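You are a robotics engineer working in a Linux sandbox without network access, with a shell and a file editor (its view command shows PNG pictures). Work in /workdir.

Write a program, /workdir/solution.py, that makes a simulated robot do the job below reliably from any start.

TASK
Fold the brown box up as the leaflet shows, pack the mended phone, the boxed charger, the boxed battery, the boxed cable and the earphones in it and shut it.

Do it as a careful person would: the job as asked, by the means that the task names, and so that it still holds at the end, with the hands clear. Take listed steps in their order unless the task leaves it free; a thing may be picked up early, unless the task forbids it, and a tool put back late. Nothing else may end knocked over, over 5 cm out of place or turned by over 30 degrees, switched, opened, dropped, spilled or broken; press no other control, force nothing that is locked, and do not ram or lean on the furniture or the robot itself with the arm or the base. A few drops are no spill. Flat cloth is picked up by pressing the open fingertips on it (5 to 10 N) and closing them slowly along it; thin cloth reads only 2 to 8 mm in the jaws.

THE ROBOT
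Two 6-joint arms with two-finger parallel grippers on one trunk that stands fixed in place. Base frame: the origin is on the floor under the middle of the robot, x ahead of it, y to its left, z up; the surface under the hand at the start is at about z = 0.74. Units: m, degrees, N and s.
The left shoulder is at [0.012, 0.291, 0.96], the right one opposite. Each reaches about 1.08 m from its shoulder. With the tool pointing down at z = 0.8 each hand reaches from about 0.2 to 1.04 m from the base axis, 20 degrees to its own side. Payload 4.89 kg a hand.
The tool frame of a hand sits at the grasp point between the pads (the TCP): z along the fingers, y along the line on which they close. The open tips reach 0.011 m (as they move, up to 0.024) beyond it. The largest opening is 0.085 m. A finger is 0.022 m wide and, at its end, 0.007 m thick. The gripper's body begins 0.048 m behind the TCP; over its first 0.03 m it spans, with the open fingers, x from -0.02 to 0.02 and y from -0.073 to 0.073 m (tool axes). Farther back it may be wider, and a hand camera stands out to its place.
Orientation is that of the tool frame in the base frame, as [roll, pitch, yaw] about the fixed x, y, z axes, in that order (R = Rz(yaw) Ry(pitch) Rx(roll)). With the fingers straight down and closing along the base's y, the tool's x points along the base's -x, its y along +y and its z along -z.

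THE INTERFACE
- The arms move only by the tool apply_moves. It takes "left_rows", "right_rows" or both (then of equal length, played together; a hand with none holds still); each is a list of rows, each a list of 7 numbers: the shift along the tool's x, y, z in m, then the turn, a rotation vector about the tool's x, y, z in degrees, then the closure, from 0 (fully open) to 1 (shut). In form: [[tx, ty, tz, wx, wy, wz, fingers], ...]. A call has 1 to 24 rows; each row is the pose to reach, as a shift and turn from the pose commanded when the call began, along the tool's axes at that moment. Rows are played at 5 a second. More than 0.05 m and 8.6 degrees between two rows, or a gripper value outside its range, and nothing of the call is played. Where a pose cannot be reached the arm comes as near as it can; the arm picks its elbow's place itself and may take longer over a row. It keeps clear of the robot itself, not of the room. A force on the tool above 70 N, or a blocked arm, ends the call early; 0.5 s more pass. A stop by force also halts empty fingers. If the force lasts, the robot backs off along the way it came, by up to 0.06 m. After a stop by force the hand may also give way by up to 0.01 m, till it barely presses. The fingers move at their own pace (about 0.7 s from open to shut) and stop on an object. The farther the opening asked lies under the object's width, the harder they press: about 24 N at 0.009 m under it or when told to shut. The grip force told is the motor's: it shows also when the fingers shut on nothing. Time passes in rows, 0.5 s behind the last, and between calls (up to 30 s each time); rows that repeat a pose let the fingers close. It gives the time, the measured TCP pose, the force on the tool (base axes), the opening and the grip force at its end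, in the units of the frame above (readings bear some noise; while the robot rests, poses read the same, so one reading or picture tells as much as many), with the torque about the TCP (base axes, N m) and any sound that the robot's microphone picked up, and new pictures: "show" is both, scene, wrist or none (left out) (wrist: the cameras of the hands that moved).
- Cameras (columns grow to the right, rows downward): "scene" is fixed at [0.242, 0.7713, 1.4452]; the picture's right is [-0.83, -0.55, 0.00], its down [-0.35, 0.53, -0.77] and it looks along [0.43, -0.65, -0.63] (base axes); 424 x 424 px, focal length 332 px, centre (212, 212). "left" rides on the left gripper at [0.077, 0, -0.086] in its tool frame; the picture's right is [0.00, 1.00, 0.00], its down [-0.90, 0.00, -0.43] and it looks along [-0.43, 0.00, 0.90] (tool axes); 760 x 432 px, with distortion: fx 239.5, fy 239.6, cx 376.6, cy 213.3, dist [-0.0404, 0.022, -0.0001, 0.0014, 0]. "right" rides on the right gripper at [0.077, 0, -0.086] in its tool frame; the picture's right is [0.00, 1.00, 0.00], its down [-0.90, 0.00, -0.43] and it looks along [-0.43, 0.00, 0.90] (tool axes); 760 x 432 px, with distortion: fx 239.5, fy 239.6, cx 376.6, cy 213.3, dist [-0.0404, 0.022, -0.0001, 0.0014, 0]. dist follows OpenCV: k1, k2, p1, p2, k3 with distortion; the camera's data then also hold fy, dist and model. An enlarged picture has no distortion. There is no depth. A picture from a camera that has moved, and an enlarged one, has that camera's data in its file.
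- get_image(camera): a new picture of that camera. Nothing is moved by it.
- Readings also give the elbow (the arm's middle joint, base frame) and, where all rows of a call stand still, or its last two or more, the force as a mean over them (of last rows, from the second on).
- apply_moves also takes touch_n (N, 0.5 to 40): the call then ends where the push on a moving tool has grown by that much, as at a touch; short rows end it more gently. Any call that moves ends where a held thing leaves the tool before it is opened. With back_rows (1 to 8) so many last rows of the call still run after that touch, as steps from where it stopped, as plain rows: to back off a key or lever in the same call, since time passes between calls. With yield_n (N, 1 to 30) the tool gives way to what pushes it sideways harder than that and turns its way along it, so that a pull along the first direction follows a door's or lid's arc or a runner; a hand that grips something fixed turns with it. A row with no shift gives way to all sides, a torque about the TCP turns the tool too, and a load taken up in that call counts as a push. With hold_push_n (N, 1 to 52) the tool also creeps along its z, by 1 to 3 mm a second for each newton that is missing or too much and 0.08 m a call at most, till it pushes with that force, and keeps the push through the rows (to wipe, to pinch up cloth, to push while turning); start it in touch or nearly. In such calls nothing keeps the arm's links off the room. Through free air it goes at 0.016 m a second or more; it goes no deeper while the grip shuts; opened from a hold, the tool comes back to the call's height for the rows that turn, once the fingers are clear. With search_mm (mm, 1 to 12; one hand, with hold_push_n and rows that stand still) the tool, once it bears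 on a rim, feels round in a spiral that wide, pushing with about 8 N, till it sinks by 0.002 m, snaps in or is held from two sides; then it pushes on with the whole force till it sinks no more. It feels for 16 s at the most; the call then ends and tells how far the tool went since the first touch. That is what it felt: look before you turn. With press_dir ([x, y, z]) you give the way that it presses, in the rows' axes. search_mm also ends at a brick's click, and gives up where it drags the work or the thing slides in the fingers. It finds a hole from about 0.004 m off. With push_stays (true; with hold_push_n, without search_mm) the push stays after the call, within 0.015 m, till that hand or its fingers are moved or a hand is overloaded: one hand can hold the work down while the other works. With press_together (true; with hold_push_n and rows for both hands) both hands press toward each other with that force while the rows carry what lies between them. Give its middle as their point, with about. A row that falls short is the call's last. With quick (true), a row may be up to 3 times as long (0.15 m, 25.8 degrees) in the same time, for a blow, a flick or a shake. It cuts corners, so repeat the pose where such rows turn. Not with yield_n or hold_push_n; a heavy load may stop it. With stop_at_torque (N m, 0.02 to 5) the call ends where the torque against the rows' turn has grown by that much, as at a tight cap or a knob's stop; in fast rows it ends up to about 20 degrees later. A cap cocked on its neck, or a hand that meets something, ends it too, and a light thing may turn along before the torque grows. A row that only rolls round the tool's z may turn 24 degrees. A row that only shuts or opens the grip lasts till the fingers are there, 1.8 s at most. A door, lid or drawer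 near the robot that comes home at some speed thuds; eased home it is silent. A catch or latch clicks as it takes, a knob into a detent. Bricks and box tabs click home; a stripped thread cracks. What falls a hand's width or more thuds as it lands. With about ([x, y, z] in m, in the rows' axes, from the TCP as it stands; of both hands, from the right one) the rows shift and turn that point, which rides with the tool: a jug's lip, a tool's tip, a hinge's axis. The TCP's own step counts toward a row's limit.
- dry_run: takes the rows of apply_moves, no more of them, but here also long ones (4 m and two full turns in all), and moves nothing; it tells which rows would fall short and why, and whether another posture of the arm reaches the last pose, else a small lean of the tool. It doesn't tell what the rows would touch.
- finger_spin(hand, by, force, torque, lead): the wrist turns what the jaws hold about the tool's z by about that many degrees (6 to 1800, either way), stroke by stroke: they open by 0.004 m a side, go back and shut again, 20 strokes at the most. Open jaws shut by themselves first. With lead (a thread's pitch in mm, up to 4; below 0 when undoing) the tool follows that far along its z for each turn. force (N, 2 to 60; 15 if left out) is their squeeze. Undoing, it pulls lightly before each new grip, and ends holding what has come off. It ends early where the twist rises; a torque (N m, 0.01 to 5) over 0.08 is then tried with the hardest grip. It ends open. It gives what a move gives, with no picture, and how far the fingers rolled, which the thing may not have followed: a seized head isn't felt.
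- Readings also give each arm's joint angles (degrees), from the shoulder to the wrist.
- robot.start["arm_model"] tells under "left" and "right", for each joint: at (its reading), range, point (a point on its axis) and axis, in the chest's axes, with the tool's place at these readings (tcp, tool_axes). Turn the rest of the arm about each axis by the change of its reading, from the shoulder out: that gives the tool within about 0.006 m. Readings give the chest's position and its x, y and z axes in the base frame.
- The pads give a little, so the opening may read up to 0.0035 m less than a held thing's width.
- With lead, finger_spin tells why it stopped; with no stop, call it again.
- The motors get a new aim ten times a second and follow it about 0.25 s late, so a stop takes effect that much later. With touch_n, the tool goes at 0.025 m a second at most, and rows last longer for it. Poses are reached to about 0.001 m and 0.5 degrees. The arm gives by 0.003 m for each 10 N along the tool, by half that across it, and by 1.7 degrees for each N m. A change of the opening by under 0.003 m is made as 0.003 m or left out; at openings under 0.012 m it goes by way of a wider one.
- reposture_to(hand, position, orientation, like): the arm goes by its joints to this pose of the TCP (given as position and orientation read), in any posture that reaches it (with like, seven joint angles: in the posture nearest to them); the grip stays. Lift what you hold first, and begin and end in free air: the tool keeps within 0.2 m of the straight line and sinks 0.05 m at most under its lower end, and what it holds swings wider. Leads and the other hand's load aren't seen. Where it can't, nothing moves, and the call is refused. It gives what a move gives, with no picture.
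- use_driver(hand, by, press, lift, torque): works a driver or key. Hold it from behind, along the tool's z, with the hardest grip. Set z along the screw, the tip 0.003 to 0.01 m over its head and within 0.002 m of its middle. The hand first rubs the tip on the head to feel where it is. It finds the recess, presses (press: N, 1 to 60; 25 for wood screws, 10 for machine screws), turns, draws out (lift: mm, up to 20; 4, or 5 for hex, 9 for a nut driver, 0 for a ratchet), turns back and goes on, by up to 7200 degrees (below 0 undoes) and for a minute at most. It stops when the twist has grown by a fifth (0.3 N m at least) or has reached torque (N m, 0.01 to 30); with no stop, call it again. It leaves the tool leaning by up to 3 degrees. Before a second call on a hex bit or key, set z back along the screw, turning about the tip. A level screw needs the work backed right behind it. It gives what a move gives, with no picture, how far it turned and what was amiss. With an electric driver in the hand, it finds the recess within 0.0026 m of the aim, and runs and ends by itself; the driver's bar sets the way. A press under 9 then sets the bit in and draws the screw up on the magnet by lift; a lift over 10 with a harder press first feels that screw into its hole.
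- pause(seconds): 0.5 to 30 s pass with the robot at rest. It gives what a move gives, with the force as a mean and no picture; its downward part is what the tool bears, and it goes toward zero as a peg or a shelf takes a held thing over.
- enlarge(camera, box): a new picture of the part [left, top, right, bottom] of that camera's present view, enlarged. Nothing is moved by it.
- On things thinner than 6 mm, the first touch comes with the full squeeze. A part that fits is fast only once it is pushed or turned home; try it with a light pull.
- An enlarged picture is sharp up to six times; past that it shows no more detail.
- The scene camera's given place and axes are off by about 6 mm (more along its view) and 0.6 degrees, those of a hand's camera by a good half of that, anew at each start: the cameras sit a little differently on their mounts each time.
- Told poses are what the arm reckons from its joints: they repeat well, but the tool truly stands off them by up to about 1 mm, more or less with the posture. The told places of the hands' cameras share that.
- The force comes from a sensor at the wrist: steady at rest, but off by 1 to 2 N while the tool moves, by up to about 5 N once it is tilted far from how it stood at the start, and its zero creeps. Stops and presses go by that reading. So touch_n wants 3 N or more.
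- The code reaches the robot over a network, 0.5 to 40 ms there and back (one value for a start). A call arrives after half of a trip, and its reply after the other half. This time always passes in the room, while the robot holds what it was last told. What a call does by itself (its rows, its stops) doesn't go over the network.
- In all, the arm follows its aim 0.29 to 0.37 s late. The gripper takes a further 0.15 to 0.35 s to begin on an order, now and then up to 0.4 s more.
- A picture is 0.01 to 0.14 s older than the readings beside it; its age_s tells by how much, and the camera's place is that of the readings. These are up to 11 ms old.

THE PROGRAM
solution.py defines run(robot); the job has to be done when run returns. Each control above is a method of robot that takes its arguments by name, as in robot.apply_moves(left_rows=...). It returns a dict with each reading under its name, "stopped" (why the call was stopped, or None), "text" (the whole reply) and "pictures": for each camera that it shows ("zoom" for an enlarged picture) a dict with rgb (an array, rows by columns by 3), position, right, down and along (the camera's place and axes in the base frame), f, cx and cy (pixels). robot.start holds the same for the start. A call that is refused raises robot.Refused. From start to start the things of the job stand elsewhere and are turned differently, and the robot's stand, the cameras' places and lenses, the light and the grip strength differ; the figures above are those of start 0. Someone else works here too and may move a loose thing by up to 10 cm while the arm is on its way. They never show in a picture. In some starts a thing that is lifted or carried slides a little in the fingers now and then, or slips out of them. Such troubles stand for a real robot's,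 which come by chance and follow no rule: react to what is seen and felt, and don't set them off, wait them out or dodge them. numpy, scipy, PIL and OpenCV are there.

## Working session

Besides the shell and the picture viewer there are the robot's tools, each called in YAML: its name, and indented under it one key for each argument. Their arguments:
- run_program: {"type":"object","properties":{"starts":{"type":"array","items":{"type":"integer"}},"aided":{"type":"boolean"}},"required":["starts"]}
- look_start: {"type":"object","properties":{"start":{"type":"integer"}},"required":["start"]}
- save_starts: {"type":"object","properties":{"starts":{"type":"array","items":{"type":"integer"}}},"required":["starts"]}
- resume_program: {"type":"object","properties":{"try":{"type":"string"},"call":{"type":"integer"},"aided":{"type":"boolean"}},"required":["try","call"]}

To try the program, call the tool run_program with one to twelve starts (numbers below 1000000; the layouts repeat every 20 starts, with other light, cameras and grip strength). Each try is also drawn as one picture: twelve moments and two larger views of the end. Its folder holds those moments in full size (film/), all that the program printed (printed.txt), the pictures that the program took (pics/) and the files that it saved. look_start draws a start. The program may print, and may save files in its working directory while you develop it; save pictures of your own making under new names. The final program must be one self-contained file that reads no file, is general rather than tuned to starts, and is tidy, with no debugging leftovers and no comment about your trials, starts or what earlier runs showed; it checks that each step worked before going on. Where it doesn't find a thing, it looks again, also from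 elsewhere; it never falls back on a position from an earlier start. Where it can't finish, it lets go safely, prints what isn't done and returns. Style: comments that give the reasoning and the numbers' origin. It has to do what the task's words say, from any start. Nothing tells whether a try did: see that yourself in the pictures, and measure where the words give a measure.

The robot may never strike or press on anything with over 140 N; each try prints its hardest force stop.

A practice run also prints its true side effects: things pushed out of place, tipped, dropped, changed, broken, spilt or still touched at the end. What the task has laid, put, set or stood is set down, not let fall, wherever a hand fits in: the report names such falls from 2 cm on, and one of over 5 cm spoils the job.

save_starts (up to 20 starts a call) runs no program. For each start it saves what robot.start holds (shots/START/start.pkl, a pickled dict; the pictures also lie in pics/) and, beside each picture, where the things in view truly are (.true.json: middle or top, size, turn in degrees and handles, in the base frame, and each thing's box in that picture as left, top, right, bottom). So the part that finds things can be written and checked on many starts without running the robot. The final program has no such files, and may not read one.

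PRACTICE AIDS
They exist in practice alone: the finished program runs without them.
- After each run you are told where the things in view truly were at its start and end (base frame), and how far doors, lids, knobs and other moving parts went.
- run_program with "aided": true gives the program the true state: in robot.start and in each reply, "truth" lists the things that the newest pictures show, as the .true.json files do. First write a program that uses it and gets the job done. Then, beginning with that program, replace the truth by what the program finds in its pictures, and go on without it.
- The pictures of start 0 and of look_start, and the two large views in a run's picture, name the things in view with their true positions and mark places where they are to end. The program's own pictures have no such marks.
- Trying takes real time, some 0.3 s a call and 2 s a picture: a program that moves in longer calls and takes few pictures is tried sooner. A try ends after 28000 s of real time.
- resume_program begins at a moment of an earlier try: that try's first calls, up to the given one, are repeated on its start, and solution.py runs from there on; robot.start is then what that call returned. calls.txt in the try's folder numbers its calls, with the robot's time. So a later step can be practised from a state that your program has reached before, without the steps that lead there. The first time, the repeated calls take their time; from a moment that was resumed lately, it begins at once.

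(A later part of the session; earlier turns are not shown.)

```bash
cd /workdir; cat src/g_rig.py; cat src/i_plan.py
```

```text
# ---------------------------------------------------------------------------------------------- moving

class Rig:
    """The robot's two hands, driven by poses in the base frame."""

    def __init__(self, robot):
        self.robot, self.readings = robot, dict(robot.start)
        self.arms = {hand: Arm(robot.start, hand) for hand in HANDS}
        self.mounts = {camera: np.zeros(6) for camera in HANDS + ('scene',)}
        self.at = {hand: self.measured(hand) for hand in HANDS}   # the poses last commanded
        self.adrift = set()    # hands whose command has crept in a push, by an amount that is not told
        self.sounds = ''

    def note(self, reply):
        self.readings.update(reply)
        self.sounds += str(reply.get('heard') or '')
        return reply

    def measured(self, hand):
        R = Rotation.from_euler('xyz', self.readings[hand + '_orientation'], degrees=True).as_matrix()
        return Pose(np.array(self.readings[hand + '_position']), R, min(self.width(hand), OPEN))

    def width(self, hand):
        return 1000 * self.readings[hand + '_grip_width']

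    def force(self, hand):
        return np.array(self.readings[hand + '_ft_force'])

    def balls(self, hand):
        return self.arms[hand].hull([self.at[hand]])[0][0]

    def view(self, camera, picture=None):
        if picture is None:
            picture = self.note(self.robot.get_image(camera=camera))['pictures'][camera]
        view = View(picture, camera, self.mounts)
        for hand in HANDS:
            shown = Arm.LINKS if hand == camera else slice(None)
            view.hide(self.balls(hand)[shown], Arm.RADII[shown])
        return view

    def wait(self, seconds):
        self.note(self.robot.pause(seconds=seconds))

    def play(self, paths, step=0.04, rest=0, **options):
        """Take each hand through its poses, by at most step (m) a row, then stand for rest rows.

        Returns why the robot stopped early, or None.
        """
        rows = {hand: [self.at[hand]] for hand in paths}
        for goals in zip(*paths.values()):
            legs = [(rows[hand][-1], goal) for hand, goal in zip(paths, goals)]
            count = int(np.ceil(max(max(np.linalg.norm(b.p - a.p) / step, angle_between(a.R, b.R) / 8, 1)
                                    for a, b in legs) - 1e-6))
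            for hand, (a, b) in zip(paths, legs):
                spin = Rotation.from_matrix(a.R.T @ b.R).as_rotvec()
                rows[hand] += [Pose(a.p + (b.p - a.p) * k, a.R @ cv2.Rodrigues(spin * k)[0], b.w)
                               for k in np.arange(1, count + 1) / count]
        rows = {hand: poses[1:] + poses[-1:] * rest for hand, poses in rows.items()}
        for first in range(0, len(next(iter(rows.values()))), 24):
            batch = {hand: poses[first:first + 24] for hand, poses in rows.items()}
            try:
                stopped = self.note(self.robot.apply_moves(
                    **{hand + '_rows': [self.row(hand, pose) for pose in poses] for hand, poses in batch.items()},
                    **options))['stopped']
            except self.robot.Refused as refusal:
                raise Failed(f'a move was refused: {refusal}')
            for hand, poses in batch.items():
                goal, now, force = poses[-1], self.measured(hand), self.force(hand)
                if 'hold_push_n' in options:
                    # The command lies deeper than the tool by the arm's give: 0.3 mm/N along it, 0.2 across.
                    goal = goal._replace(p=now.p - now.R @ ([2e-4, 2e-4, 3e-4] * (force @ now.R)))
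                    self.adrift.add(hand)
                elif stopped or (hand in self.adrift and rest and np.linalg.norm(force) < 4):
                    goal = now._replace(w=goal.w)
                    self.adrift.discard(hand)
                elif hand not in self.adrift and np.linalg.norm(now.p - goal.p) > 0.006 + 0.0004 * np.linalg.norm(force):
                    goal, stopped = now._replace(w=goal.w), 'the arm fell short of its pose'
                self.at[hand] = goal
            if stopped:
                return stopped
        return None

    def row(self, hand, pose):
        p, R, _ = self.at[hand]
        spin = np.degrees(Rotation.from_matrix(R.T @ pose.R).as_rotvec())
        return [float(value) for value in (*((pose.p - p) @ R), *spin, 1 - pose.w / OPEN)]

    def move(self, hand, *poses, **options):
        """A move that nothing is expected to stop."""
        stopped = self.play({hand: poses}, **options)
        if stopped:
            raise Failed(f'the {hand} hand was stopped: {stopped}')

    def touch(self, hand, pose, newtons=3, step=0.002):
        """Go slowly toward a pose; tells whether something was touched on the way."""
        return self.play({hand: [pose]}, step, touch_n=newtons) is not None

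    def push(self, hand, way, newtons, rows=6):
        """Creep along a direction of the base frame until the tool pushes that hard, and keep pushing."""
        self.play({hand: [self.at[hand]]}, rest=rows, hold_push_n=newtons, push_stays=True,
                  press_dir=[float(value) for value in way @ self.at[hand].R])

    def squeeze(self, hand, pose, **options):
        """A move with card between the jaws. Card that gives way reads as lost, so such a stop is gone past."""
        for _ in range(4):
            stopped = self.play({hand: [pose]}, **options)
            if not stopped:
                return
            if 'held thing' not in stopped:
                raise Failed(f'the {hand} hand was stopped: {stopped}')

    def grip(self, hand, w):
        self.squeeze(hand, self.at[hand]._replace(w=w), rest=3)


def aimed(eye, target, side):
    """The open hand with its camera at eye, on the given level side of the tool, looking at the target.

    The target shows 12 degrees above the middle of the picture, clear of the fingers.
    """
    sight = unit(target - eye)
    y = unit(np.cross(sight, side))
    z = turn(y, 13) @ sight
    R = np.array([np.cross(y, z), y, z]).T
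    return Pose(eye - R @ CAMERA, R, OPEN)


# ---------------------------------------------------------------------------------------------- planning

Plan = namedtuple('Plan', 'score hand variant pin')   # pin: the other hand's spot and tool axes in the box's frame
Transfer = namedtuple('Transfer', 'score hand hold spare tilt slot')
ENOUGH = 0.03   # gaps wider than this are all equally good, m

PIN_AXES = [(slope, lean(heading(way), slope) @ upright(heading(way + spin)))
            for slope in (25, 38, 50) for way in range(0, 360, 45) for spin in (90, -90, 0, 180)]

# Three cartons lie in a row along the front wall, the phone and the fourth carton along the back wall, with room for
# the fingers between the rows. Slots are (u, v, turn); things are carried 2 cm over the walls.
PHONE_SLOTS = [(46, v, spin) for v in (-38, 38) for spin in (90, 270)]
CARTON_SLOTS = [(-18, v, spin) for v in (-65, 0, 65) for spin in (90, 270)] + [
    (u, v, spin) for u in (42, 48) for v in (-50, -44, 44, 50) for spin in (0, 90, 180, 270)]
CARRY = 0.066


def pinning(box, pin, z=CARD + 4):
    (u, v), R = pin
    return box.pose([u, v, z], R)


class Planner:
    """Chooses hands, tool attitudes, routes and places for the box that keep clear of everything."""

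    def __init__(self, arms, room):
        self.arms, self.room, self.pins = arms, room, {}

    def check(self, hand, poses, clutter=True):
        """The hulls, and each pose's margin to the arm's limits and the room; below zero is of no use."""
        balls, margin = self.arms[hand].hull(poses)
        return balls, np.minimum(margin, self.room.gap(balls, clutter))

    def follow(self, hand, poses, clutter=True):
        """The same for poses to be gone through without letting go: one margin for all."""
        balls, margin = self.check(hand, poses, clutter)
        rolls = self.arms[hand].roll(np.array([q.p for q in poses]), np.array([q.R for q in poses]))
        return balls, margin.min() if len(poses) < 2 or abs(np.diff(rolls)).max() < 170 else -1.0

    @staticmethod
    def standing(points, *boxes):
        """How far each point is from the card that stands up."""
        tree = cKDTree(np.vstack([*(box.skin() for box in boxes), [0, 0, -1]]))
        return np.minimum(tree.query(points, distance_upper_bound=0.15)[0], 0.15) - CARD / 2000

    def card_gap(self, balls, *boxes, part=slice(None)):
        return (self.standing(balls[..., part, :], *boxes) - Arm.RADII[part]).min(-1)

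    def pin_choices(self, step, box):
        """The pinning poses that clear the box's own walls, most upright first. They hold wherever the box is."""
        key = (step.name, tuple(round(box[name] / 20) for name in PANELS))
        if key not in self.pins:
            pins = [(slope, (spot, R)) for slope, R in PIN_AXES for spot in step.spots]
            balls = self.arms['left'].hull([pinning(box, pin) for _, pin in pins])[0]
            gap = self.card_gap(balls, box, box.but(step.result), part=Arm.HAND)
            self.pins[key] = [(slope, pin) for (slope, pin), fits in zip(pins, gap > 0.006) if fits]
        return self.pins[key]

    def plan(self, step, box, pinned=None, first=False):
        """The best way to make a step, or None. pinned is the hand and the pin that are in place already."""
        if not step.supported(box, self.room):
            return None
        if step.spots is None:
            return self.plan_both(step, box)
        options = []
        for hand, (rank, variant) in itertools.product(HANDS, enumerate(step.variants)):
            balls, margin = self.follow(hand, step.keys(box, variant))
            if margin > 0:
                options.append((min(margin, ENOUGH) - 0.001 * rank, hand, variant, balls))
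        options.sort(key=lambda option: -option[0])
        best, usable = None, {}
        for score, hand, variant, balls in options:
            other = OTHER[hand]
            if best and score + 0.008 * bool(pinned and pinned[0] == other) <= best.score:
                continue
            if other not in usable:
                choices = list(self.pin_choices(step, box))
                if pinned and pinned[0] == other and pinned[1][0] in step.spots:
                    choices.append((-5, pinned[1]))
                hulls, margins = self.check(other, [pinning(box, pin) for _, pin in choices])
                above = self.check(other, [pinning(box, pin, 75) for _, pin in choices])[1]
                fits = np.flatnonzero(np.minimum(margins, above) > 0)
                usable[other] = [choices[k] for k in fits], hulls[fits], np.minimum(margins, above)[fits]
            choices, hulls, margins = usable[other]
            if not choices:
                continue
            apart = np.full(len(choices), np.inf)
            for radius in np.unique(Arm.RADII.round(2)):
                alike = Arm.RADII.round(2) == radius
                near = cKDTree(balls[:, alike].reshape(-1, 3)).query(hulls[:, 6:], distance_upper_bound=0.16)[0]
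                apart = np.minimum(apart, (near - Arm.RADII[6:]).min(1) - Arm.RADII[alike].max())
            margins = np.minimum(margins, apart - 0.004)
            scores = np.minimum(margins, score) - 0.00025 * (np.array([slope for slope, _ in choices]) - 25)
            k = np.argmax(np.where(margins > 0, scores + 0.01 * np.minimum(margins, 0.06), -1))
            if margins[k] > 0 and (best is None or scores[k] > best.score):
                best = Plan(scores[k], hand, variant, choices[k][1])
                if first and best.score > 0.008:
                    break
        return best

    def plan_both(self, step, box):
        best = None
        for rank, variant in enumerate(step.variants):
            keys = step.keys(box, variant)
            (left, one), (right, two) = (self.follow(hand, [key[hand] for key in keys]) for hand in HANDS)
            margin = min(one, two, gaps(left, Arm.RADII, right, Arm.RADII).min(), ENOUGH)
            if margin > 0 and (best is None or margin - 0.001 * rank > best.score):
                best = Plan(margin - 0.001 * rank, None, variant, None)
        return best

    def route(self, hand, a, b, others, box, load=None):
        """Poses from a to b that keep clear of the room, the other arm and the box, or None.

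        load: points of a held thing, in the tool's frame. It is taken round the lid rather than high over it.
        """
        arm = self.arms[hand]

        def margins(poses):
            balls, margin = self.check(hand, poses)
            found = [margin, gaps(balls, Arm.RADII, others, Arm.RADII), self.card_gap(balls, box)]
            if load is not None:
                found.append(self.standing(np.array([q.p + load @ q.R.T for q in poses]), box).min(1))
            return np.min(found, 0)

        needed = min(0.012, *(margins([a, b]) - 0.004))
        ways = [(vias, height) for vias in ([], [self.rest(hand, box)])
                for height in (0, TABLE + 0.14, TABLE + 0.2, TABLE + 0.27)]
        if load is not None:
            line = arm.line(a, b)
            half = line[len(line) // 2]
            ways[1:1] = [([half._replace(p=half.p + far * heading(way))], 0)
                         for far in (0.05, 0.1, 0.16) for way in range(0, 360, 45)]
        for vias, height in ways:
            stops = [a] + [raised(q, height - q.p[2]) if q.p[2] < height else q for q in [a, *vias, b]] + [b]
            path = [pose._replace(w=b.w) for one, two in zip(stops, stops[1:]) if one is not two
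                    for pose in arm.line(one, two)]
            if margins(path).min() >= needed:
                return path
        return None

    def transfer(self, thing, things, box, waiting, held=None):
        """The best hand, hold and slot for packing a thing, or None.

        things: all the others; waiting: each arm's hull at rest; held: the hand and hold, if it is picked up already.
        """
        slots = [slot for slot in (PHONE_SLOTS if thing.size[0] > 100 else CARTON_SLOTS)
                 if all(other.distance(thing.put(box, slot).sole()).min() > 0.004 for other in things)]

        def margins(hand, poses):
            """For coming straight down to each pose. The gaps round the fingers are small, and count threefold."""
            balls, margin = self.check(hand, [raised(pose, up) for pose in poses for up in (0, 0.013, 0.026, 0.04, CARRY)],
                                       clutter=False)
            near = [(other.distance(balls[:, Arm.HAND]) - Arm.RADII[Arm.HAND]).min(1) for other in things]
            margin = np.min([margin, gaps(balls, Arm.RADII, waiting[OTHER[hand]], Arm.RADII),
                             3 * np.min([self.card_gap(balls, box), *near], 0) - 0.004], 0)
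            return np.minimum(margin.reshape(len(poses), -1).min(1), 0.02)

        holds = [(across, flip, slope, clear) for across in (1, 0) if thing.size[across] < 60 for flip in (1, -1)
                 for slope in (0, 12, -12, 24, -24, 34, -34, 44, -44) for clear in (4, thing.size[2] - 10)]
        best = None
        for hand, hold in [held] if held else itertools.product(HANDS, holds):
            # Next to the wall the arm may need the hand tilted a little, though the pads then sit askew.
            takes = [(spare, tilt) for spare in (20, 12) for tilt in ((0, 5, -5, 9, -9) if hold[3] == 4 else (0,))]
            room = margins(hand, [thing.gripped(hold, *take) for take in takes]) if not held else np.full(len(takes), 0.02)
            costs = np.array([0.0005 * (20 - spare) + 0.0012 * abs(tilt) for spare, tilt in takes])
            k = np.argmax(np.where(room > 0, room - costs, -1))
            if room[k] <= 0 or not slots:
                continue
            start, ends = thing.gripped(hold, 0), [thing.put(box, slot).gripped(hold, 8) for slot in slots]
            for slot, end, placing in zip(slots, ends, margins(hand, ends)):
                twist = abs(self.arms[hand].roll(*end[:2]) - self.arms[hand].roll(*start[:2]))
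                score = (min(room[k], placing) + 0.2 * (room[k] + placing) - costs[k] - 0.0005 * hold[3]
                         - 0.0002 * abs(hold[2]) + 0.004 * hold[0] - twist / 60000 - 0.0001 * slot[0] * (thing.size[0] < 100))
                if placing > 0 and (best is None or score > best.score):
                    best = Transfer(score, hand, hold, *takes[k], slot); self.dbg = (room[k], placing)
        return best

    def rest(self, hand, box):
        """Where a hand waits: high, drawn in and away from the box."""
        arm = self.arms[hand]
        poses = [Pose(arm.base + 0.4 * heading(way) + Z * 0.08, upright(heading(way + 90)), OPEN)
                 for way in range(-40, 41, 10)]
        away = np.array([np.linalg.norm((q.p - box.world([40, 0, 0]))[:2]) for q in poses])
        return poses[np.argmax(np.minimum(away, 0.4) + 10 * np.minimum(self.check(hand, poses)[1], ENOUGH)
                               - 0.002 * abs(np.arange(-4, 5) - 2 * arm.inward))]

    def viewpoints(self, hand, others, box, eye, target, points, roll, leeway, taken=()):
        """Camera poses near eye that look at the target: first those that show most points, at about that roll,
        and that lie 0.1 m or more from the places already taken.
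        """
        arm = self.arms[hand]
        home = unit((arm.base - eye) * [1, 1, 0])
        asides = [home * k for k in (0, 0.06, 0.13, 0.22, 0.32)] + [np.cross(Z, home) * k for k in (-0.07, 0.07)]
        options = [(aside, aimed(eye + aside, target, heading(way))) for aside in asides for way in range(0, 360, 30)]
        balls, margins = self.check(hand, [pose for _, pose in options])
        margins = np.min([margins, gaps(balls, Arm.RADII, others, Arm.RADII), self.card_gap(balls, box)], 0)
        scored = []
        for (aside, pose), margin in zip(options, margins):
            if margin > 0.012:
                lens = pose.p + pose.R @ CAMERA
                rays = unit(points - lens)
                x, y, z = (rays @ pose.R @ CAMERA_AXES).T
                # The picture's limits and the open fingers in it, as slopes off the camera's axis.
                shown = (abs(x) < 1.4 * z) & (y > -0.83 * z) & (y < np.where(abs(x) < 0.3 * z, 0.55, 0.12) * z)
                ahead = rays @ (others - lens).T
                beside = np.sum((others - lens) ** 2, 1) - ahead ** 2
                shown &= ~((beside < Arm.RADII ** 2) & (ahead > 0)).any(1)
                cost = 1.5 * np.linalg.norm(aside) + abs(arm.roll(pose.p, pose.R) - roll) / leeway
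                cost += sum(10 * max(0, 0.1 - np.linalg.norm(lens - place)) for place in taken)
                scored.append((shown.mean() - cost, pose))
        return [pose for _, pose in sorted(scored, key=lambda entry: -entry[0])]

    def pressing(self, step, box):
        """The hand and the tool's axes, in the box's frame, for pressing the lid home."""
        options = [(hand, R, min(self.follow(hand, [step.press(box, R, lid) for lid in (45, 90)])[1], ENOUGH)
                    - slope / 3000) for hand in HANDS for slope, R in [(0, upright(X)), (0, upright(Y))] + PIN_AXES[:32]
                   if R[0, 2] >= -0.01]
        return max(options, key=lambda option: option[2])[:2]

    def workable(self, step, box, quick=False):
        """Whether a step can be made with 8 mm to spare; the quick test leaves the pinning hand out."""
        if quick and step.spots is not None:
            return step.supported(box, self.room) and any(
                self.follow(hand, step.keys(box, variant))[1] > 0.01 for hand in HANDS for variant in step.variants)
        plan = self.plan(step, box, first=True)
        return plan is not None and plan.score > 0.008

    def all_workable(self, box, steps, order=None):
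        """The same for steps made one after the other. What fails moves to the front of order, for the next test."""
        states = list(itertools.accumulate((step.result for step in steps), Box.but, initial=box))
        order = order or list(range(len(steps)))
        for quick in (True, False):
            for k in order:
                if not self.workable(steps[k], states[k], quick):
                    order.insert(0, order.pop(order.index(k)))
                    return False
        return True

    def relocation(self, box, steps, reach):
        """The nearest place at which all these steps can be made, and how to get the box there; or None.

        By an upright side the box can be turned as well. A flat blank follows dragging fingertips, but not round.
        """
        by_side = max(box['left side'], box['right side']) > 75
        middle = box.world([68, 0, 0])
        shifts = np.arange(-0.24, 0.241, 0.02)
        tries = sorted((np.hypot(dx, dy) + abs(spin) * 0.002, dx, dy, spin)
                       for dx in shifts for dy in shifts for spin in (range(-120, 121, 10) if by_side else [0]))
        order = list(range(len(steps)))
        for _, dx, dy, spin in itertools.takewhile(lambda entry: entry[0] <= reach, tries[1:]):
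            x, y, _ = centre = middle + [dx, dy, 0] - 0.068 * heading(box['yaw'] + spin)
            goal = box.but({'x': x, 'y': y, 'yaw': box['yaw'] + spin})
            if self.room.depth(centre) > 0.11 and self.room.box_gap(goal) > 0.015 \
                    and self.all_workable(goal, steps, order):
                found = self.slide(box, goal, by_side)
                if found:
                    return goal, *found, by_side
        return None

    def slide(self, box, goal, by_side):
        """A hand and its poses to slide the box to the goal, or None."""
        floor = min(0.008, self.room.box_gap(box) - 0.004)

        def between(a, b):
            start, end = a.world([68, 0, 0]), b.world([68, 0, 0])
            count = 2 + int(np.linalg.norm(end - start) / 0.015 + abs(b['yaw'] - a['yaw']) / 4)
            for k in np.linspace(0, 1, count)[1:]:
                yaw = a['yaw'] + k * (b['yaw'] - a['yaw'])
                x, y, _ = start + k * (end - start) - 0.068 * heading(yaw)
                yield a.but({'x': x, 'y': y, 'yaw': yaw})

        if by_side:
            holds = [(slope, ([0, side * 111.5, 30], lean(X, slope) @ upright(flip * Y), 0.0))
                     for side in (1, -1) for flip in (1, -1) for slope in (0, 25, -25) if box[named(side, 'side')] > 75]
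        else:
            holds = [(0, ([68, 0, CARD], upright(jaws), OPEN)) for jaws in (X, -X, Y, -Y)]
        half = box.but({key: (box[key] + goal[key]) / 2 for key in ('x', 'y', 'yaw')})
        detours = [half.but({'x': half['x'] + far * h[0], 'y': half['y'] + far * h[1]})
                   for far in (0.05, 0.1) for h in map(heading, range(0, 360, 45))]
        for stops in [[box, goal]] + [[box, via, goal] for via in detours]:
            way = [box] + [place for a, b in zip(stops, stops[1:]) for place in between(a, b)]
            if min(map(self.room.box_gap, way)) < floor:
                continue
            best = None
            for hand, (slope, hold) in itertools.product(HANDS, holds):
                poses = [place.pose(*hold) for place in way]
                margin = self.follow(hand, [raised(poses[0], 0.06), *poses, raised(poses[-1], 0.06)])[1]
                score = min(margin, ENOUGH) - abs(slope) / 3000
                if margin > 0.003 and (best is None or score > best[0]):
                    best = (score, hand, poses)
            if best:
                return best[1:]
        return None
```

```bash
cd /workdir; cat src/h_steps.py
```

```text
# ---------------------------------------------------------------------------------------------- the leaflet's steps
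#
# The creases spring back to about 0.6 of the angle that they were held at for some seconds, so every panel is
# bent well past its place. The blank weighs little and slides at a newton or two, so while one hand works, the
# other pins it to the bench with a fingertip.

IN_TRAY = [(u, v) for u in (-35, 0, 35) for v in (-70, -40, 40, 70)]
ON_LID = [(u, v) for u in (160, 200, 235) for v in (-70, -40, 40, 70)]


class Step:
    """One move of the leaflet, laid out in the box's frame so that either hand can make it."""
    spots = IN_TRAY        # where the other hand may pin the box
    eye, focus = (0, 0, 270), (0, 0, 0)   # from where and at which point the result is looked at
    variants = ()          # ways to hold the tool for it
    creases = ()           # the creases that it works on
    result = {}            # the crease angles to expect afterwards
    mishaps = ()           # and those of a step left half done

    def keys(self, box, variant):
        """Poses that span the room that the working hand needs; the first is where it begins."""
        raise NotImplementedError

    def supported(self, box, room):
        return True

    def do(self, job, hand, variant):
        raise NotImplementedError

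    def done(self, box):
        raise NotImplementedError


class Fold(Step):
    """Raise a flat panel by its cut edge and bend it over.

    No finger gets under card that lies on the bench. The rubber pad of an open finger is pressed against the
    edge instead, and lifts it by friction. The crease keeps about 19 degrees of that, enough for the pad to come
    in again lower down and push the panel over from behind.
    """
    first_rest = 19.0

    def __init__(self, panel, length, places, preload, peak, seconds, rest, least, spots, also=()):
        self.name, self.panel, self.length, self.lever = panel, panel, length, length
        self.preload, self.peak, self.seconds, self.least, self.spots = preload, peak, seconds, least, spots
        self.out = PANELS[panel].out
        self.variants = [(np.array([*place, 0.0]), lean(self.out, 3) @ upright(flip * self.out))
                         for place in places for flip in (1, -1)]
        if spots is ON_LID:
            self.eye, self.focus = (170, 0, 270), (200, 0, 0)
        self.creases, self.result = [panel, *also], {panel: rest, **dict(also)}
        self.high = 0.62 * length   # the pad's tip stays this low, so that the panel's edge stays on the pad

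    def pad(self, box, variant, d, z):
        """The outer finger's pad tip, d mm out from the crease and z mm over the bench."""
        crease, R = variant
        return box.pose(crease + self.out * d + Z * z, R, OPEN, pad=self.out)

    def finish(self):
        """Where the pad goes on from upright, and its way back, as (d, z)."""
        L = self.length
        if self.peak > 150:
            return [(-0.44 * L, self.high), (-0.73 * L, 0.86 * self.high), (-0.78 * L, 0.2 * L)], [
                (-0.67 * L, 0.67 * L), (28, 0.7 * L), (28, 75)]
        a = np.radians(self.peak)
        return [((self.high - 1.5) / np.tan(a) + 1.5 / np.sin(a), self.high)], [(28, 0.7 * L), (28, 75)]

    def keys(self, box, variant):
        L, (over, back) = self.length, self.finish()
        return [self.pad(box, variant, d, z)
                for d, z in [(L + 9, 75), (L + 9, 1), (L / 3, self.high), over[-1], back[0]]]

    def supported(self, box, room):
        """The finger needs the bench under it where it comes down beside the edge."""
        return room.depth(box.world(self.variants[0][0] + self.out * (self.length + 10))) > 0.015

    def lift(self, job, hand, variant):
        rig, box, L = job.rig, job.box, self.length
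        out = box.axes @ self.out
        rig.move(hand, self.pad(box, variant, L + 6, 12))
        if not rig.touch(hand, self.pad(box, variant, L + 6, -6)):
            raise Failed(f'found no bench beside the {self.panel}')
        free = rig.force(hand)
        for rows in (11, 5, 5):
            rig.push(hand, -out, self.preload, rows)
            if (rig.force(hand) - free) @ out > 0.75 * self.preload:
                break
        if abs((rig.measured(hand).p - self.pad(box, variant, L - 3, 0).p) @ out) > 0.008:
            raise Failed(f'the edge of the {self.panel} was not where it was seen')
        # Hands and fingers give by 0.35 mm/N, so a circle that much inside the edge's own keeps the preload.
        start, radius = rig.at[hand], self.lever - 0.35 * self.preload
        arc = [start._replace(p=start.p + (Z * (radius * np.sin(a) + 1.5 * (1 - np.cos(a)))
                                           - out * (radius * (1 - np.cos(a)) + 1.5 * np.sin(a))) / 1000)
               for a in np.radians(np.linspace(0, 48, 21)[1:])]
        rig.move(hand, *arc)
        rig.move(hand, self.pad(box, variant, L + 9, 0.7 * self.lever), step=0.008, rest=1)

    def bend(self, job, hand, variant):
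        rig, box, L = job.rig, job.box, self.length
        angle, shift = box[self.panel], 0.0
        if angle < 9:
            self.lift(job, hand, variant)
            angle = self.first_rest
        low = max(3.5, min(L * np.sin(np.radians(angle)) - 14, self.high - 8))
        rig.move(hand, self.pad(box, variant, L + 9, low), rest=2)
        free = rig.force(hand)
        if angle < 25:
            # A panel this flat is stiff against a level push, so a touch tells just where its edge is.
            if not rig.touch(hand, self.pad(box, variant, L - 16, low)):
                job.box = box.but({self.panel: 0.0})
                raise Failed(f'the {self.panel} did not come up')
            edge = self.pad(box, variant, L * np.cos(np.radians(angle)) + 0.4, low)
            shift = np.clip(1000 * (rig.measured(hand).p - edge.p) @ box.axes @ self.out, -5, 2)
            print('   shift', 1000 * (rig.measured(hand).p - edge.p) @ box.axes @ self.out)
        way = []
        for a in np.radians(np.arange(min(angle, 80), 81, 6)):
            z = low + L * (np.sin(a) - np.sin(np.radians(angle))) - 3 * np.sin(a)
            way.append((L * np.cos(a) + 1.5 * np.sin(a) - 1.5, np.clip(z, low, self.high)))
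        over, back = self.finish()
        rig.move(hand, *[self.pad(box, variant, d + shift, z) for d, z in way + over], step=0.008, rest=1)
        rig.wait(self.seconds)
        held = np.linalg.norm(rig.force(hand) - free)
        print('   held', held)
        rig.move(hand, *[self.pad(box, variant, d + shift, z) for d, z in back], step=0.012)
        # A crease bent that far pushes back with 4 N or more.
        if held < 2:
            raise Failed(f'the {self.panel} slipped off the finger')

    def do(self, job, hand, variant):
        self.bend(job, hand, variant)
        job.box = job.box.but(self.result)

    def done(self, box):
        return box[self.panel] >= self.least


class Ears(Step):
    """Sweep a side's two ears in with a shut fingertip, then set the side upright again."""

    def __init__(self, side):
        self.name, self.side = named(side, 'ears'), side
        self.ears = {named(side, 'front ear'): -1, named(side, 'back ear'): 1}
        self.variants = [upright(jaws) for jaws in (X, -X, Y, -Y)]
        self.result = {named(side, 'side'): 89.0, **dict.fromkeys(self.ears, 86.0)}
        self.creases = list(self.result)

    def behind(self, box, R, end, angle, z):
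        """The fingertip (22 by 14 mm) against the back of an ear; near its crease at last, to fit in the corner."""
        a = np.radians(angle)
        along = np.array([end * np.cos(a), -self.side * np.sin(a), 0])
        back = np.array([end * np.sin(a), self.side * np.cos(a), 0])
        return box.pose([end * 78.2, self.side * 111.5, z] + along * np.interp(angle, [30, 110], [44, 28])
                        + back * (1.5 + 11 * abs(back @ R[:, 0]) + 7 * abs(back @ R[:, 1])), R)

    def keys(self, box, R):
        return [self.behind(box, R, end, angle, z) for end in (-1, 1)
                for angle, z in ((-60, 70), (-60, 8), (30, 8), (148, 8))]

    def do(self, job, hand, R):
        rig, box = job.rig, job.box
        for ear, end in self.ears.items():
            if box[ear] < 75:
                first = max(min(box[ear], 40) - 24, -70)
                rig.move(hand, self.behind(box, R, end, first, 70), self.behind(box, R, end, first, 52))
                if rig.touch(hand, self.behind(box, R, end, first, 8), 5, 0.005):
                    raise Failed(f'the finger came down on the {ear}')
                # The finger climbs as it goes, which lifts the ear's corner over the crease and the slot.
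                sweep = [self.behind(box, R, end, angle, np.interp(angle, [35, 110], [8, 14]))
                         for angle in np.linspace(first, 148, 17)[1:]]
                if rig.play({hand: sweep}, rest=2, touch_n=8):
                    raise Failed(f'the {ear} caught on something')
                rig.wait(6)
                rig.move(hand, *[self.behind(box, R, end, angle, 14) for angle in np.linspace(148, 60, 6)[1:]],
                         self.behind(box, R, end, 60, 70))
                job.box = job.box.but({ear: self.result[ear]})
        # The ears' lower edges stop the side on the base just past upright.
        thick = 11 * abs(R[1, 0]) + 7 * abs(R[1, 1])
        above, beside, against = (box.pose([0, self.side * (v + thick), z], R) for v, z in ((129, 70), (129, 25), (108, 25)))
        rig.move(hand, above, beside)
        rig.touch(hand, against)
        rig.move(hand, beside, above)

    def done(self, box):
        return all(box[ear] >= 75 for ear in self.ears)


class FrontWall(Fold):
    """Raise the front wall against the ears. Let go, it leans out again with its upper part upright."""
    first_rest = 13.0

    def __init__(self):
        super().__init__('front wall', 96, [(-81.5, v) for v in (0, -20, 20)], 16, 170, 5, 52.0, 40, IN_TRAY,
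                         also={'wall top': 41.0, 'inner wall': 2.0})
        # Under the preload it is the two creases of the wall top that give, so the edge is lifted about them.
        self.high, self.lever = 82, 50

    def finish(self):
        """The wall stops upright against the sides; going on over it creases the wall top."""
        return ([(-8, 85), (-16, 85), (-22, 82), (-28, 76), (-32, 68), (-36, 58), (-36, 48)],
                [(-30, 100), (70, 105)])


class Roll(Step):
    """Roll the wall top and the inner wall over the ears, and press the tabs into their slots.

    Rubber does not slide on card, so the inner fingertip stays on one spot of the inner wall and goes where the
    creases take that spot. The outer finger comes down outside the front wall and backs it.
    """
    name, focus = 'inner wall', (-50, 0, 20)
    creases = ['front wall', 'wall top', 'inner wall']
    variants = [(v, upright(flip * X)) for v in (0, -20, 20) for flip in (1, -1)]
    result = {**dict.fromkeys(creases, 90.0), **{named(s, part): 90.0 for s in (1, -1) for part in ('side', 'front ear')}}
    mishaps = [dict(zip(creases, (47.0, 55.0, 40.0)))]

    def finger(self, box, variant, angles, off=0):
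        """The inner fingertip, which is 7 mm thick, off mm from a spot near the inner wall's edge."""
        v, R = variant
        bend, shift = box.but(dict(zip(self.creases, angles))).frames()['inner wall']
        down, slope = np.interp(sum(angles), [195, 240], [38, 41]), np.interp(sum(angles), [195, 240], [0, 12])
        spot = bend @ [-133.3 - down, v, -off] + shift - X * np.interp(bend[0, 2], [-0.15, 0.15], [0, 7])
        w = spot[0] + 83 + 35 * np.tan(np.radians(slope)) if sum(angles) > 200 and angles[0] > 85 else 50.0
        return box.pose(spot, lean(X, slope) @ R, w, pad=X)

    @staticmethod
    def astride(box, variant, w, slope):
        """The jaws, w mm apart, told to shut to the finished wall's 9 mm and bearing 3 mm on the inner wall."""
        v, R = variant
        return box.pose([w - 86 - 35 * np.tan(np.radians(slope)), v, 8], lean(X, slope) @ R, w, pad=X)._replace(w=9.0)

    def keys(self, box, variant):
        first = self.finger(box, variant, [box[name] for name in self.creases], 16)
        return [raised(first, 0.03), first, self.astride(box, variant, 35, 12), self.astride(box, variant, 10, 0)]

    def tuck(self, rig, hand, box, variant):
        first = np.array([box[name] for name in self.creases])
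        up = np.array([90, min(first[1] + 11, 96), first[2] + 2])
        level = np.array([90, 96, first[2] + 10])
        rig.move(hand, self.finger(box, variant, first, 16))
        rig.move(hand, *[self.finger(box, variant, angles) for angles in
                         [first, *np.linspace(first, up, 7)[1:], *np.linspace(up, level, 7)[1:]]], step=0.005, rest=1)
        for angle in (25, 42, 58):
            if angle > level[2] or angle == 58:
                rig.squeeze(hand, self.finger(box, variant, (90, 96, angle)), step=0.003, rest=2)
        # Here the tabs meet the base, and wedge unless the inner wall rises as they slide on to their slots.
        # With the hand leaning inward, the closing finger rises too and takes the wall along.
        for slope in (12, 10, 8, 6, 4, 2, 1, 1):
            rig.squeeze(hand, self.astride(box, variant, rig.width(hand), np.clip(rig.width(hand) - 9, 1, slope)),
                        step=0.002, rest=3)
            if rig.width(hand) < 10.5:
                break
        w = rig.width(hand)
        rig.squeeze(hand, box.pose([-78, variant[0], 12], variant[1], max(30, w + 12)), rest=3)
        rig.move(hand, raised(rig.at[hand], 0.06))
        if w > 13:
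            raise Failed('the tabs stuck short of their slots')

    def do(self, job, hand, variant):
        rig, box = job.rig, job.box
        rig.sounds = ''
        self.tuck(rig, hand, box, variant)
        job.box = box.but(self.result)
        for v, newtons in ((variant[0], 23), (30, 38), (-30, 38)):
            over = box.pose([-78, v, 62], variant[1])
            rig.squeeze(hand, over, rest=3)
            if not rig.touch(hand, raised(over, -0.02), 5, 0.003):
                raise Failed('the wall top was not under the finger')
            rig.push(hand, -Z, newtons, 9)
            rig.move(hand, raised(over, 0.02), rest=1)
            if rig.sounds.count('click') >= 2:
                break

    def done(self, box):
        return box['front wall'] > 83 and box['wall top'] + box['inner wall'] > 160


def on_lid(back_wall, lid, along, inward):
    """A point `along` mm out from the lid's crease and `inward` mm off its middle plane, at these crease angles."""
    a = np.radians([back_wall, back_wall + lid, back_wall + lid + 90])
    return [81.5, 0, CARD / 2] + np.array([np.cos(a), 0 * a, np.sin(a)]) @ [45.3, along, inward]


class BackWall(Step):
    """Stand the back wall up, by a wing. It sinks back half way, which leaves the tray open for packing.

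    The lid's crease is broken in with the same hold. While fresh it is so stiff that the box, which no hand is
    free to pin during the shutting, would slide away rather than let the lid bend.
    """
    name, eye, focus = 'back wall', (0, 0, 320), (60, 0, 30)
    variants = [(side, flip) for side in (-1, 1) for flip in (1, -1)]
    creases, result = ['back wall', 'lid'], {'back wall': 44.0, 'lid': 13.0}
    stood, creased, freed = (90, 3), (55, 38), (48, 16)   # the two creases' angles on the way

    def pinch(self, box, variant, angles, w=0, back=0):
        """The jaws on the wing; the tool pitches with the lid but lags it, to keep the hand high over the tray."""
        side, flip = variant
        slope = np.clip(90 - box[named(side, 'wing')], -10, 28)
        R = turn(Y, -sum(angles)) @ lean(side * Y, slope) @ turn(Y, 5 + 20 * sum(angles) / 90) @ upright(flip * Y)
        a = np.radians(slope)
        point = on_lid(*angles, 70, 34 * np.cos(a)) + side * Y * (107 + 34 * np.sin(a)) - R[:, 2] * back
        return Pose(box.world(point), box.axes @ R, w)

    def keys(self, box, variant):
        first = box['back wall'], box['lid']
        return [self.pinch(box, variant, *key) for key in (
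            (first, 32, 70), (first, 32), ((45, 3),), (self.stood,), (self.creased,), (self.freed, 32, 70))]

    def do(self, job, hand, variant):
        rig, box = job.rig, job.box
        first = box['back wall'], box['lid']
        rig.move(hand, self.pinch(box, variant, first, 32, 40))
        if rig.touch(hand, self.pinch(box, variant, first, 32), 5, 0.005):
            raise Failed('the fingers met the wing on their way round it')
        rig.grip(hand, 0)
        if rig.width(hand) < 0.8:
            raise Failed('the fingers missed the wing')
        # The lid leads by 3 degrees, so that at first it is the back wall's crease that gives and not the lid's.
        for a, b, count, seconds in (((first[0], max(first[1], 3)), self.stood, 16, 12),
                                     (self.stood, self.creased, 10, 2), (self.creased, self.freed, 6, 0.5)):
            rig.move(hand, *[self.pinch(box, variant, angles) for angles in np.linspace(a, b, count)[1:]])
            rig.wait(seconds)
        rig.grip(hand, 32)
        rig.move(hand, self.pinch(box, variant, self.freed, 32, 70))
        job.box = box.but(self.result)

    def done(self, box):
        return box['back wall'] > 32 and box['lid'] > 5


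class Shut(Step):
    """Both hands press the wings in and carry the lid over by them; then a fingertip presses it home.

    The box has no catch. The wings, which were bent only so far that they still spring outward, hold the lid
    down by rubbing on the sides; for that very reason both have to be held in until they are inside.
    """
    name, spots, eye, focus = 'lid', None, (0, 170, 270), (0, 0, 40)
    variants = [(side, one, two) for side in (1, -1) for one in (1, -1) for two in (1, -1)]
    creases = ['back wall', 'lid', 'left wing', 'right wing']
    result = {'back wall': 90.0, 'lid': 90.5, 'flap': 92.0,
              **{named(s, part): 90.0 for s in (1, -1) for part in ('wing', 'back ear')}}
    mishaps = [{**result, 'lid': 64.0}]

    @staticmethod
    def both(box, variant, back_wall, lid, v, up=0):
        """The rear corner of each hand's outer pad on its wing, v mm from the box's middle, hands leaning out."""
        side, *flips = variant
        return {hand: box.pose(on_lid(back_wall, lid, 118, 14) + [-11, s * v, up],
                               lean(s * Y, 40) @ upright(flip * Y), OPEN, pad=s * Y)
                for hand, s, flip in zip(HANDS, (side, -side), flips)}

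    def keys(self, box, variant):
        first = box['back wall'], box['lid']
        return [self.both(box, variant, *key) for key in (
            (*first, 145, 80), (*first, 145), (*first, 104), (90, 42, 104), (90, 72, 104), (90, 72, 150, 60))]

    def carry(self, job, variant):
        """Both creases bend at once. That way the hands' push goes down the back wall, and the box stays put."""
        rig, box = job.rig, job.box
        first, upright_wall = (box['back wall'], box['lid']), (90, max(42, box['lid']))
        way = [*np.linspace(first, upright_wall, 17), *np.linspace(upright_wall, (90, 72), 9)[1:]]

        def go(keys, step, **options):
            poses = [self.both(box, variant, *key) for key in keys]
            stopped = rig.play({hand: [pair[hand] for pair in poses] for hand in HANDS}, step, **options)
            if stopped:
                raise Failed(f'the lid could not be carried over: {stopped}')

        go([(*first, 145, 30)], 0.04)
        go([(*first, 145)], 0.005, touch_n=5, rest=2)
        free = rig.force('left') - rig.force('right')
        go([(*first, 104)], 0.005, rest=2)
        here = first
        try:
            # Each wing pushes back with 5 N or more.
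            if abs((rig.force('left') - rig.force('right') - free) @ box.axes @ Y) < 5:
                raise Failed('the pads missed the wings')
            for leg in (way[1:9], way[9:15]):
                go([(*angles, 104) for angles in leg], 0.01, rest=2)
                here = leg[-1]
                seen, share = job.locate([rig.view(camera) for camera in (*HANDS, 'scene')],
                                         box.but({**dict(zip(self.creases, (*here, 95, 95)))}))
                if share > 0.5 and moved(seen, box) > 0.025:
                    raise Failed('the box slides along with the hands')
            go([(*angles, 104) for angles in way[15:]], 0.01, rest=2)
            here = way[-1]
            job.box = box.but(self.mishaps[0])
        finally:
            go([(*here, 125)], 0.005, rest=1)
            go([(*here, 150, 60)], 0.04)

    @staticmethod
    def press(box, R, lid):
        return box.pose(on_lid(90, lid, 125, -CARD / 2), R)

    def done(self, box):
        return box['lid'] > 87 and box['back wall'] > 85 and min(box['left wing'], box['right wing']) > 60


def leaflet():
    """The steps up to packing, stage by stage; within a stage the order is free.

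    Edge preloads are about the least at which the pad does not slip: more for a shorter lever.
    """
    # The sides must rest a little short of upright, or their ears scrape over the base and catch in its slots.
    sides = [Fold(named(s, 'side'), 45, [(u, s * 111.5) for u in (0, -35, 35)], 13, 170, 2.3, 88.0, 80, IN_TRAY,
                  also={named(s, 'front ear'): -39.0, named(s, 'back ear'): -39.0}) for s in (-1, 1)]
    wings = [Fold(named(s, 'wing'), 35, [(u, s * 107) for u in (212, 192, 232)], 14, 112, 7, 58.0, 48, ON_LID)
             for s in (-1, 1)]
    # The flap must rest 7 degrees past square, or it lands on the front wall instead of passing inside it.
    flap = Fold('flap', 36.7, [(280.3, v) for v in (0, -25, 25, -55, 55)], 16, 170, 14, 101.0, 98.5, ON_LID)
    return [sides, [Ears(1), Ears(-1)], [FrontWall()], [Roll()], wings + [flap], [BackWall()]]
```

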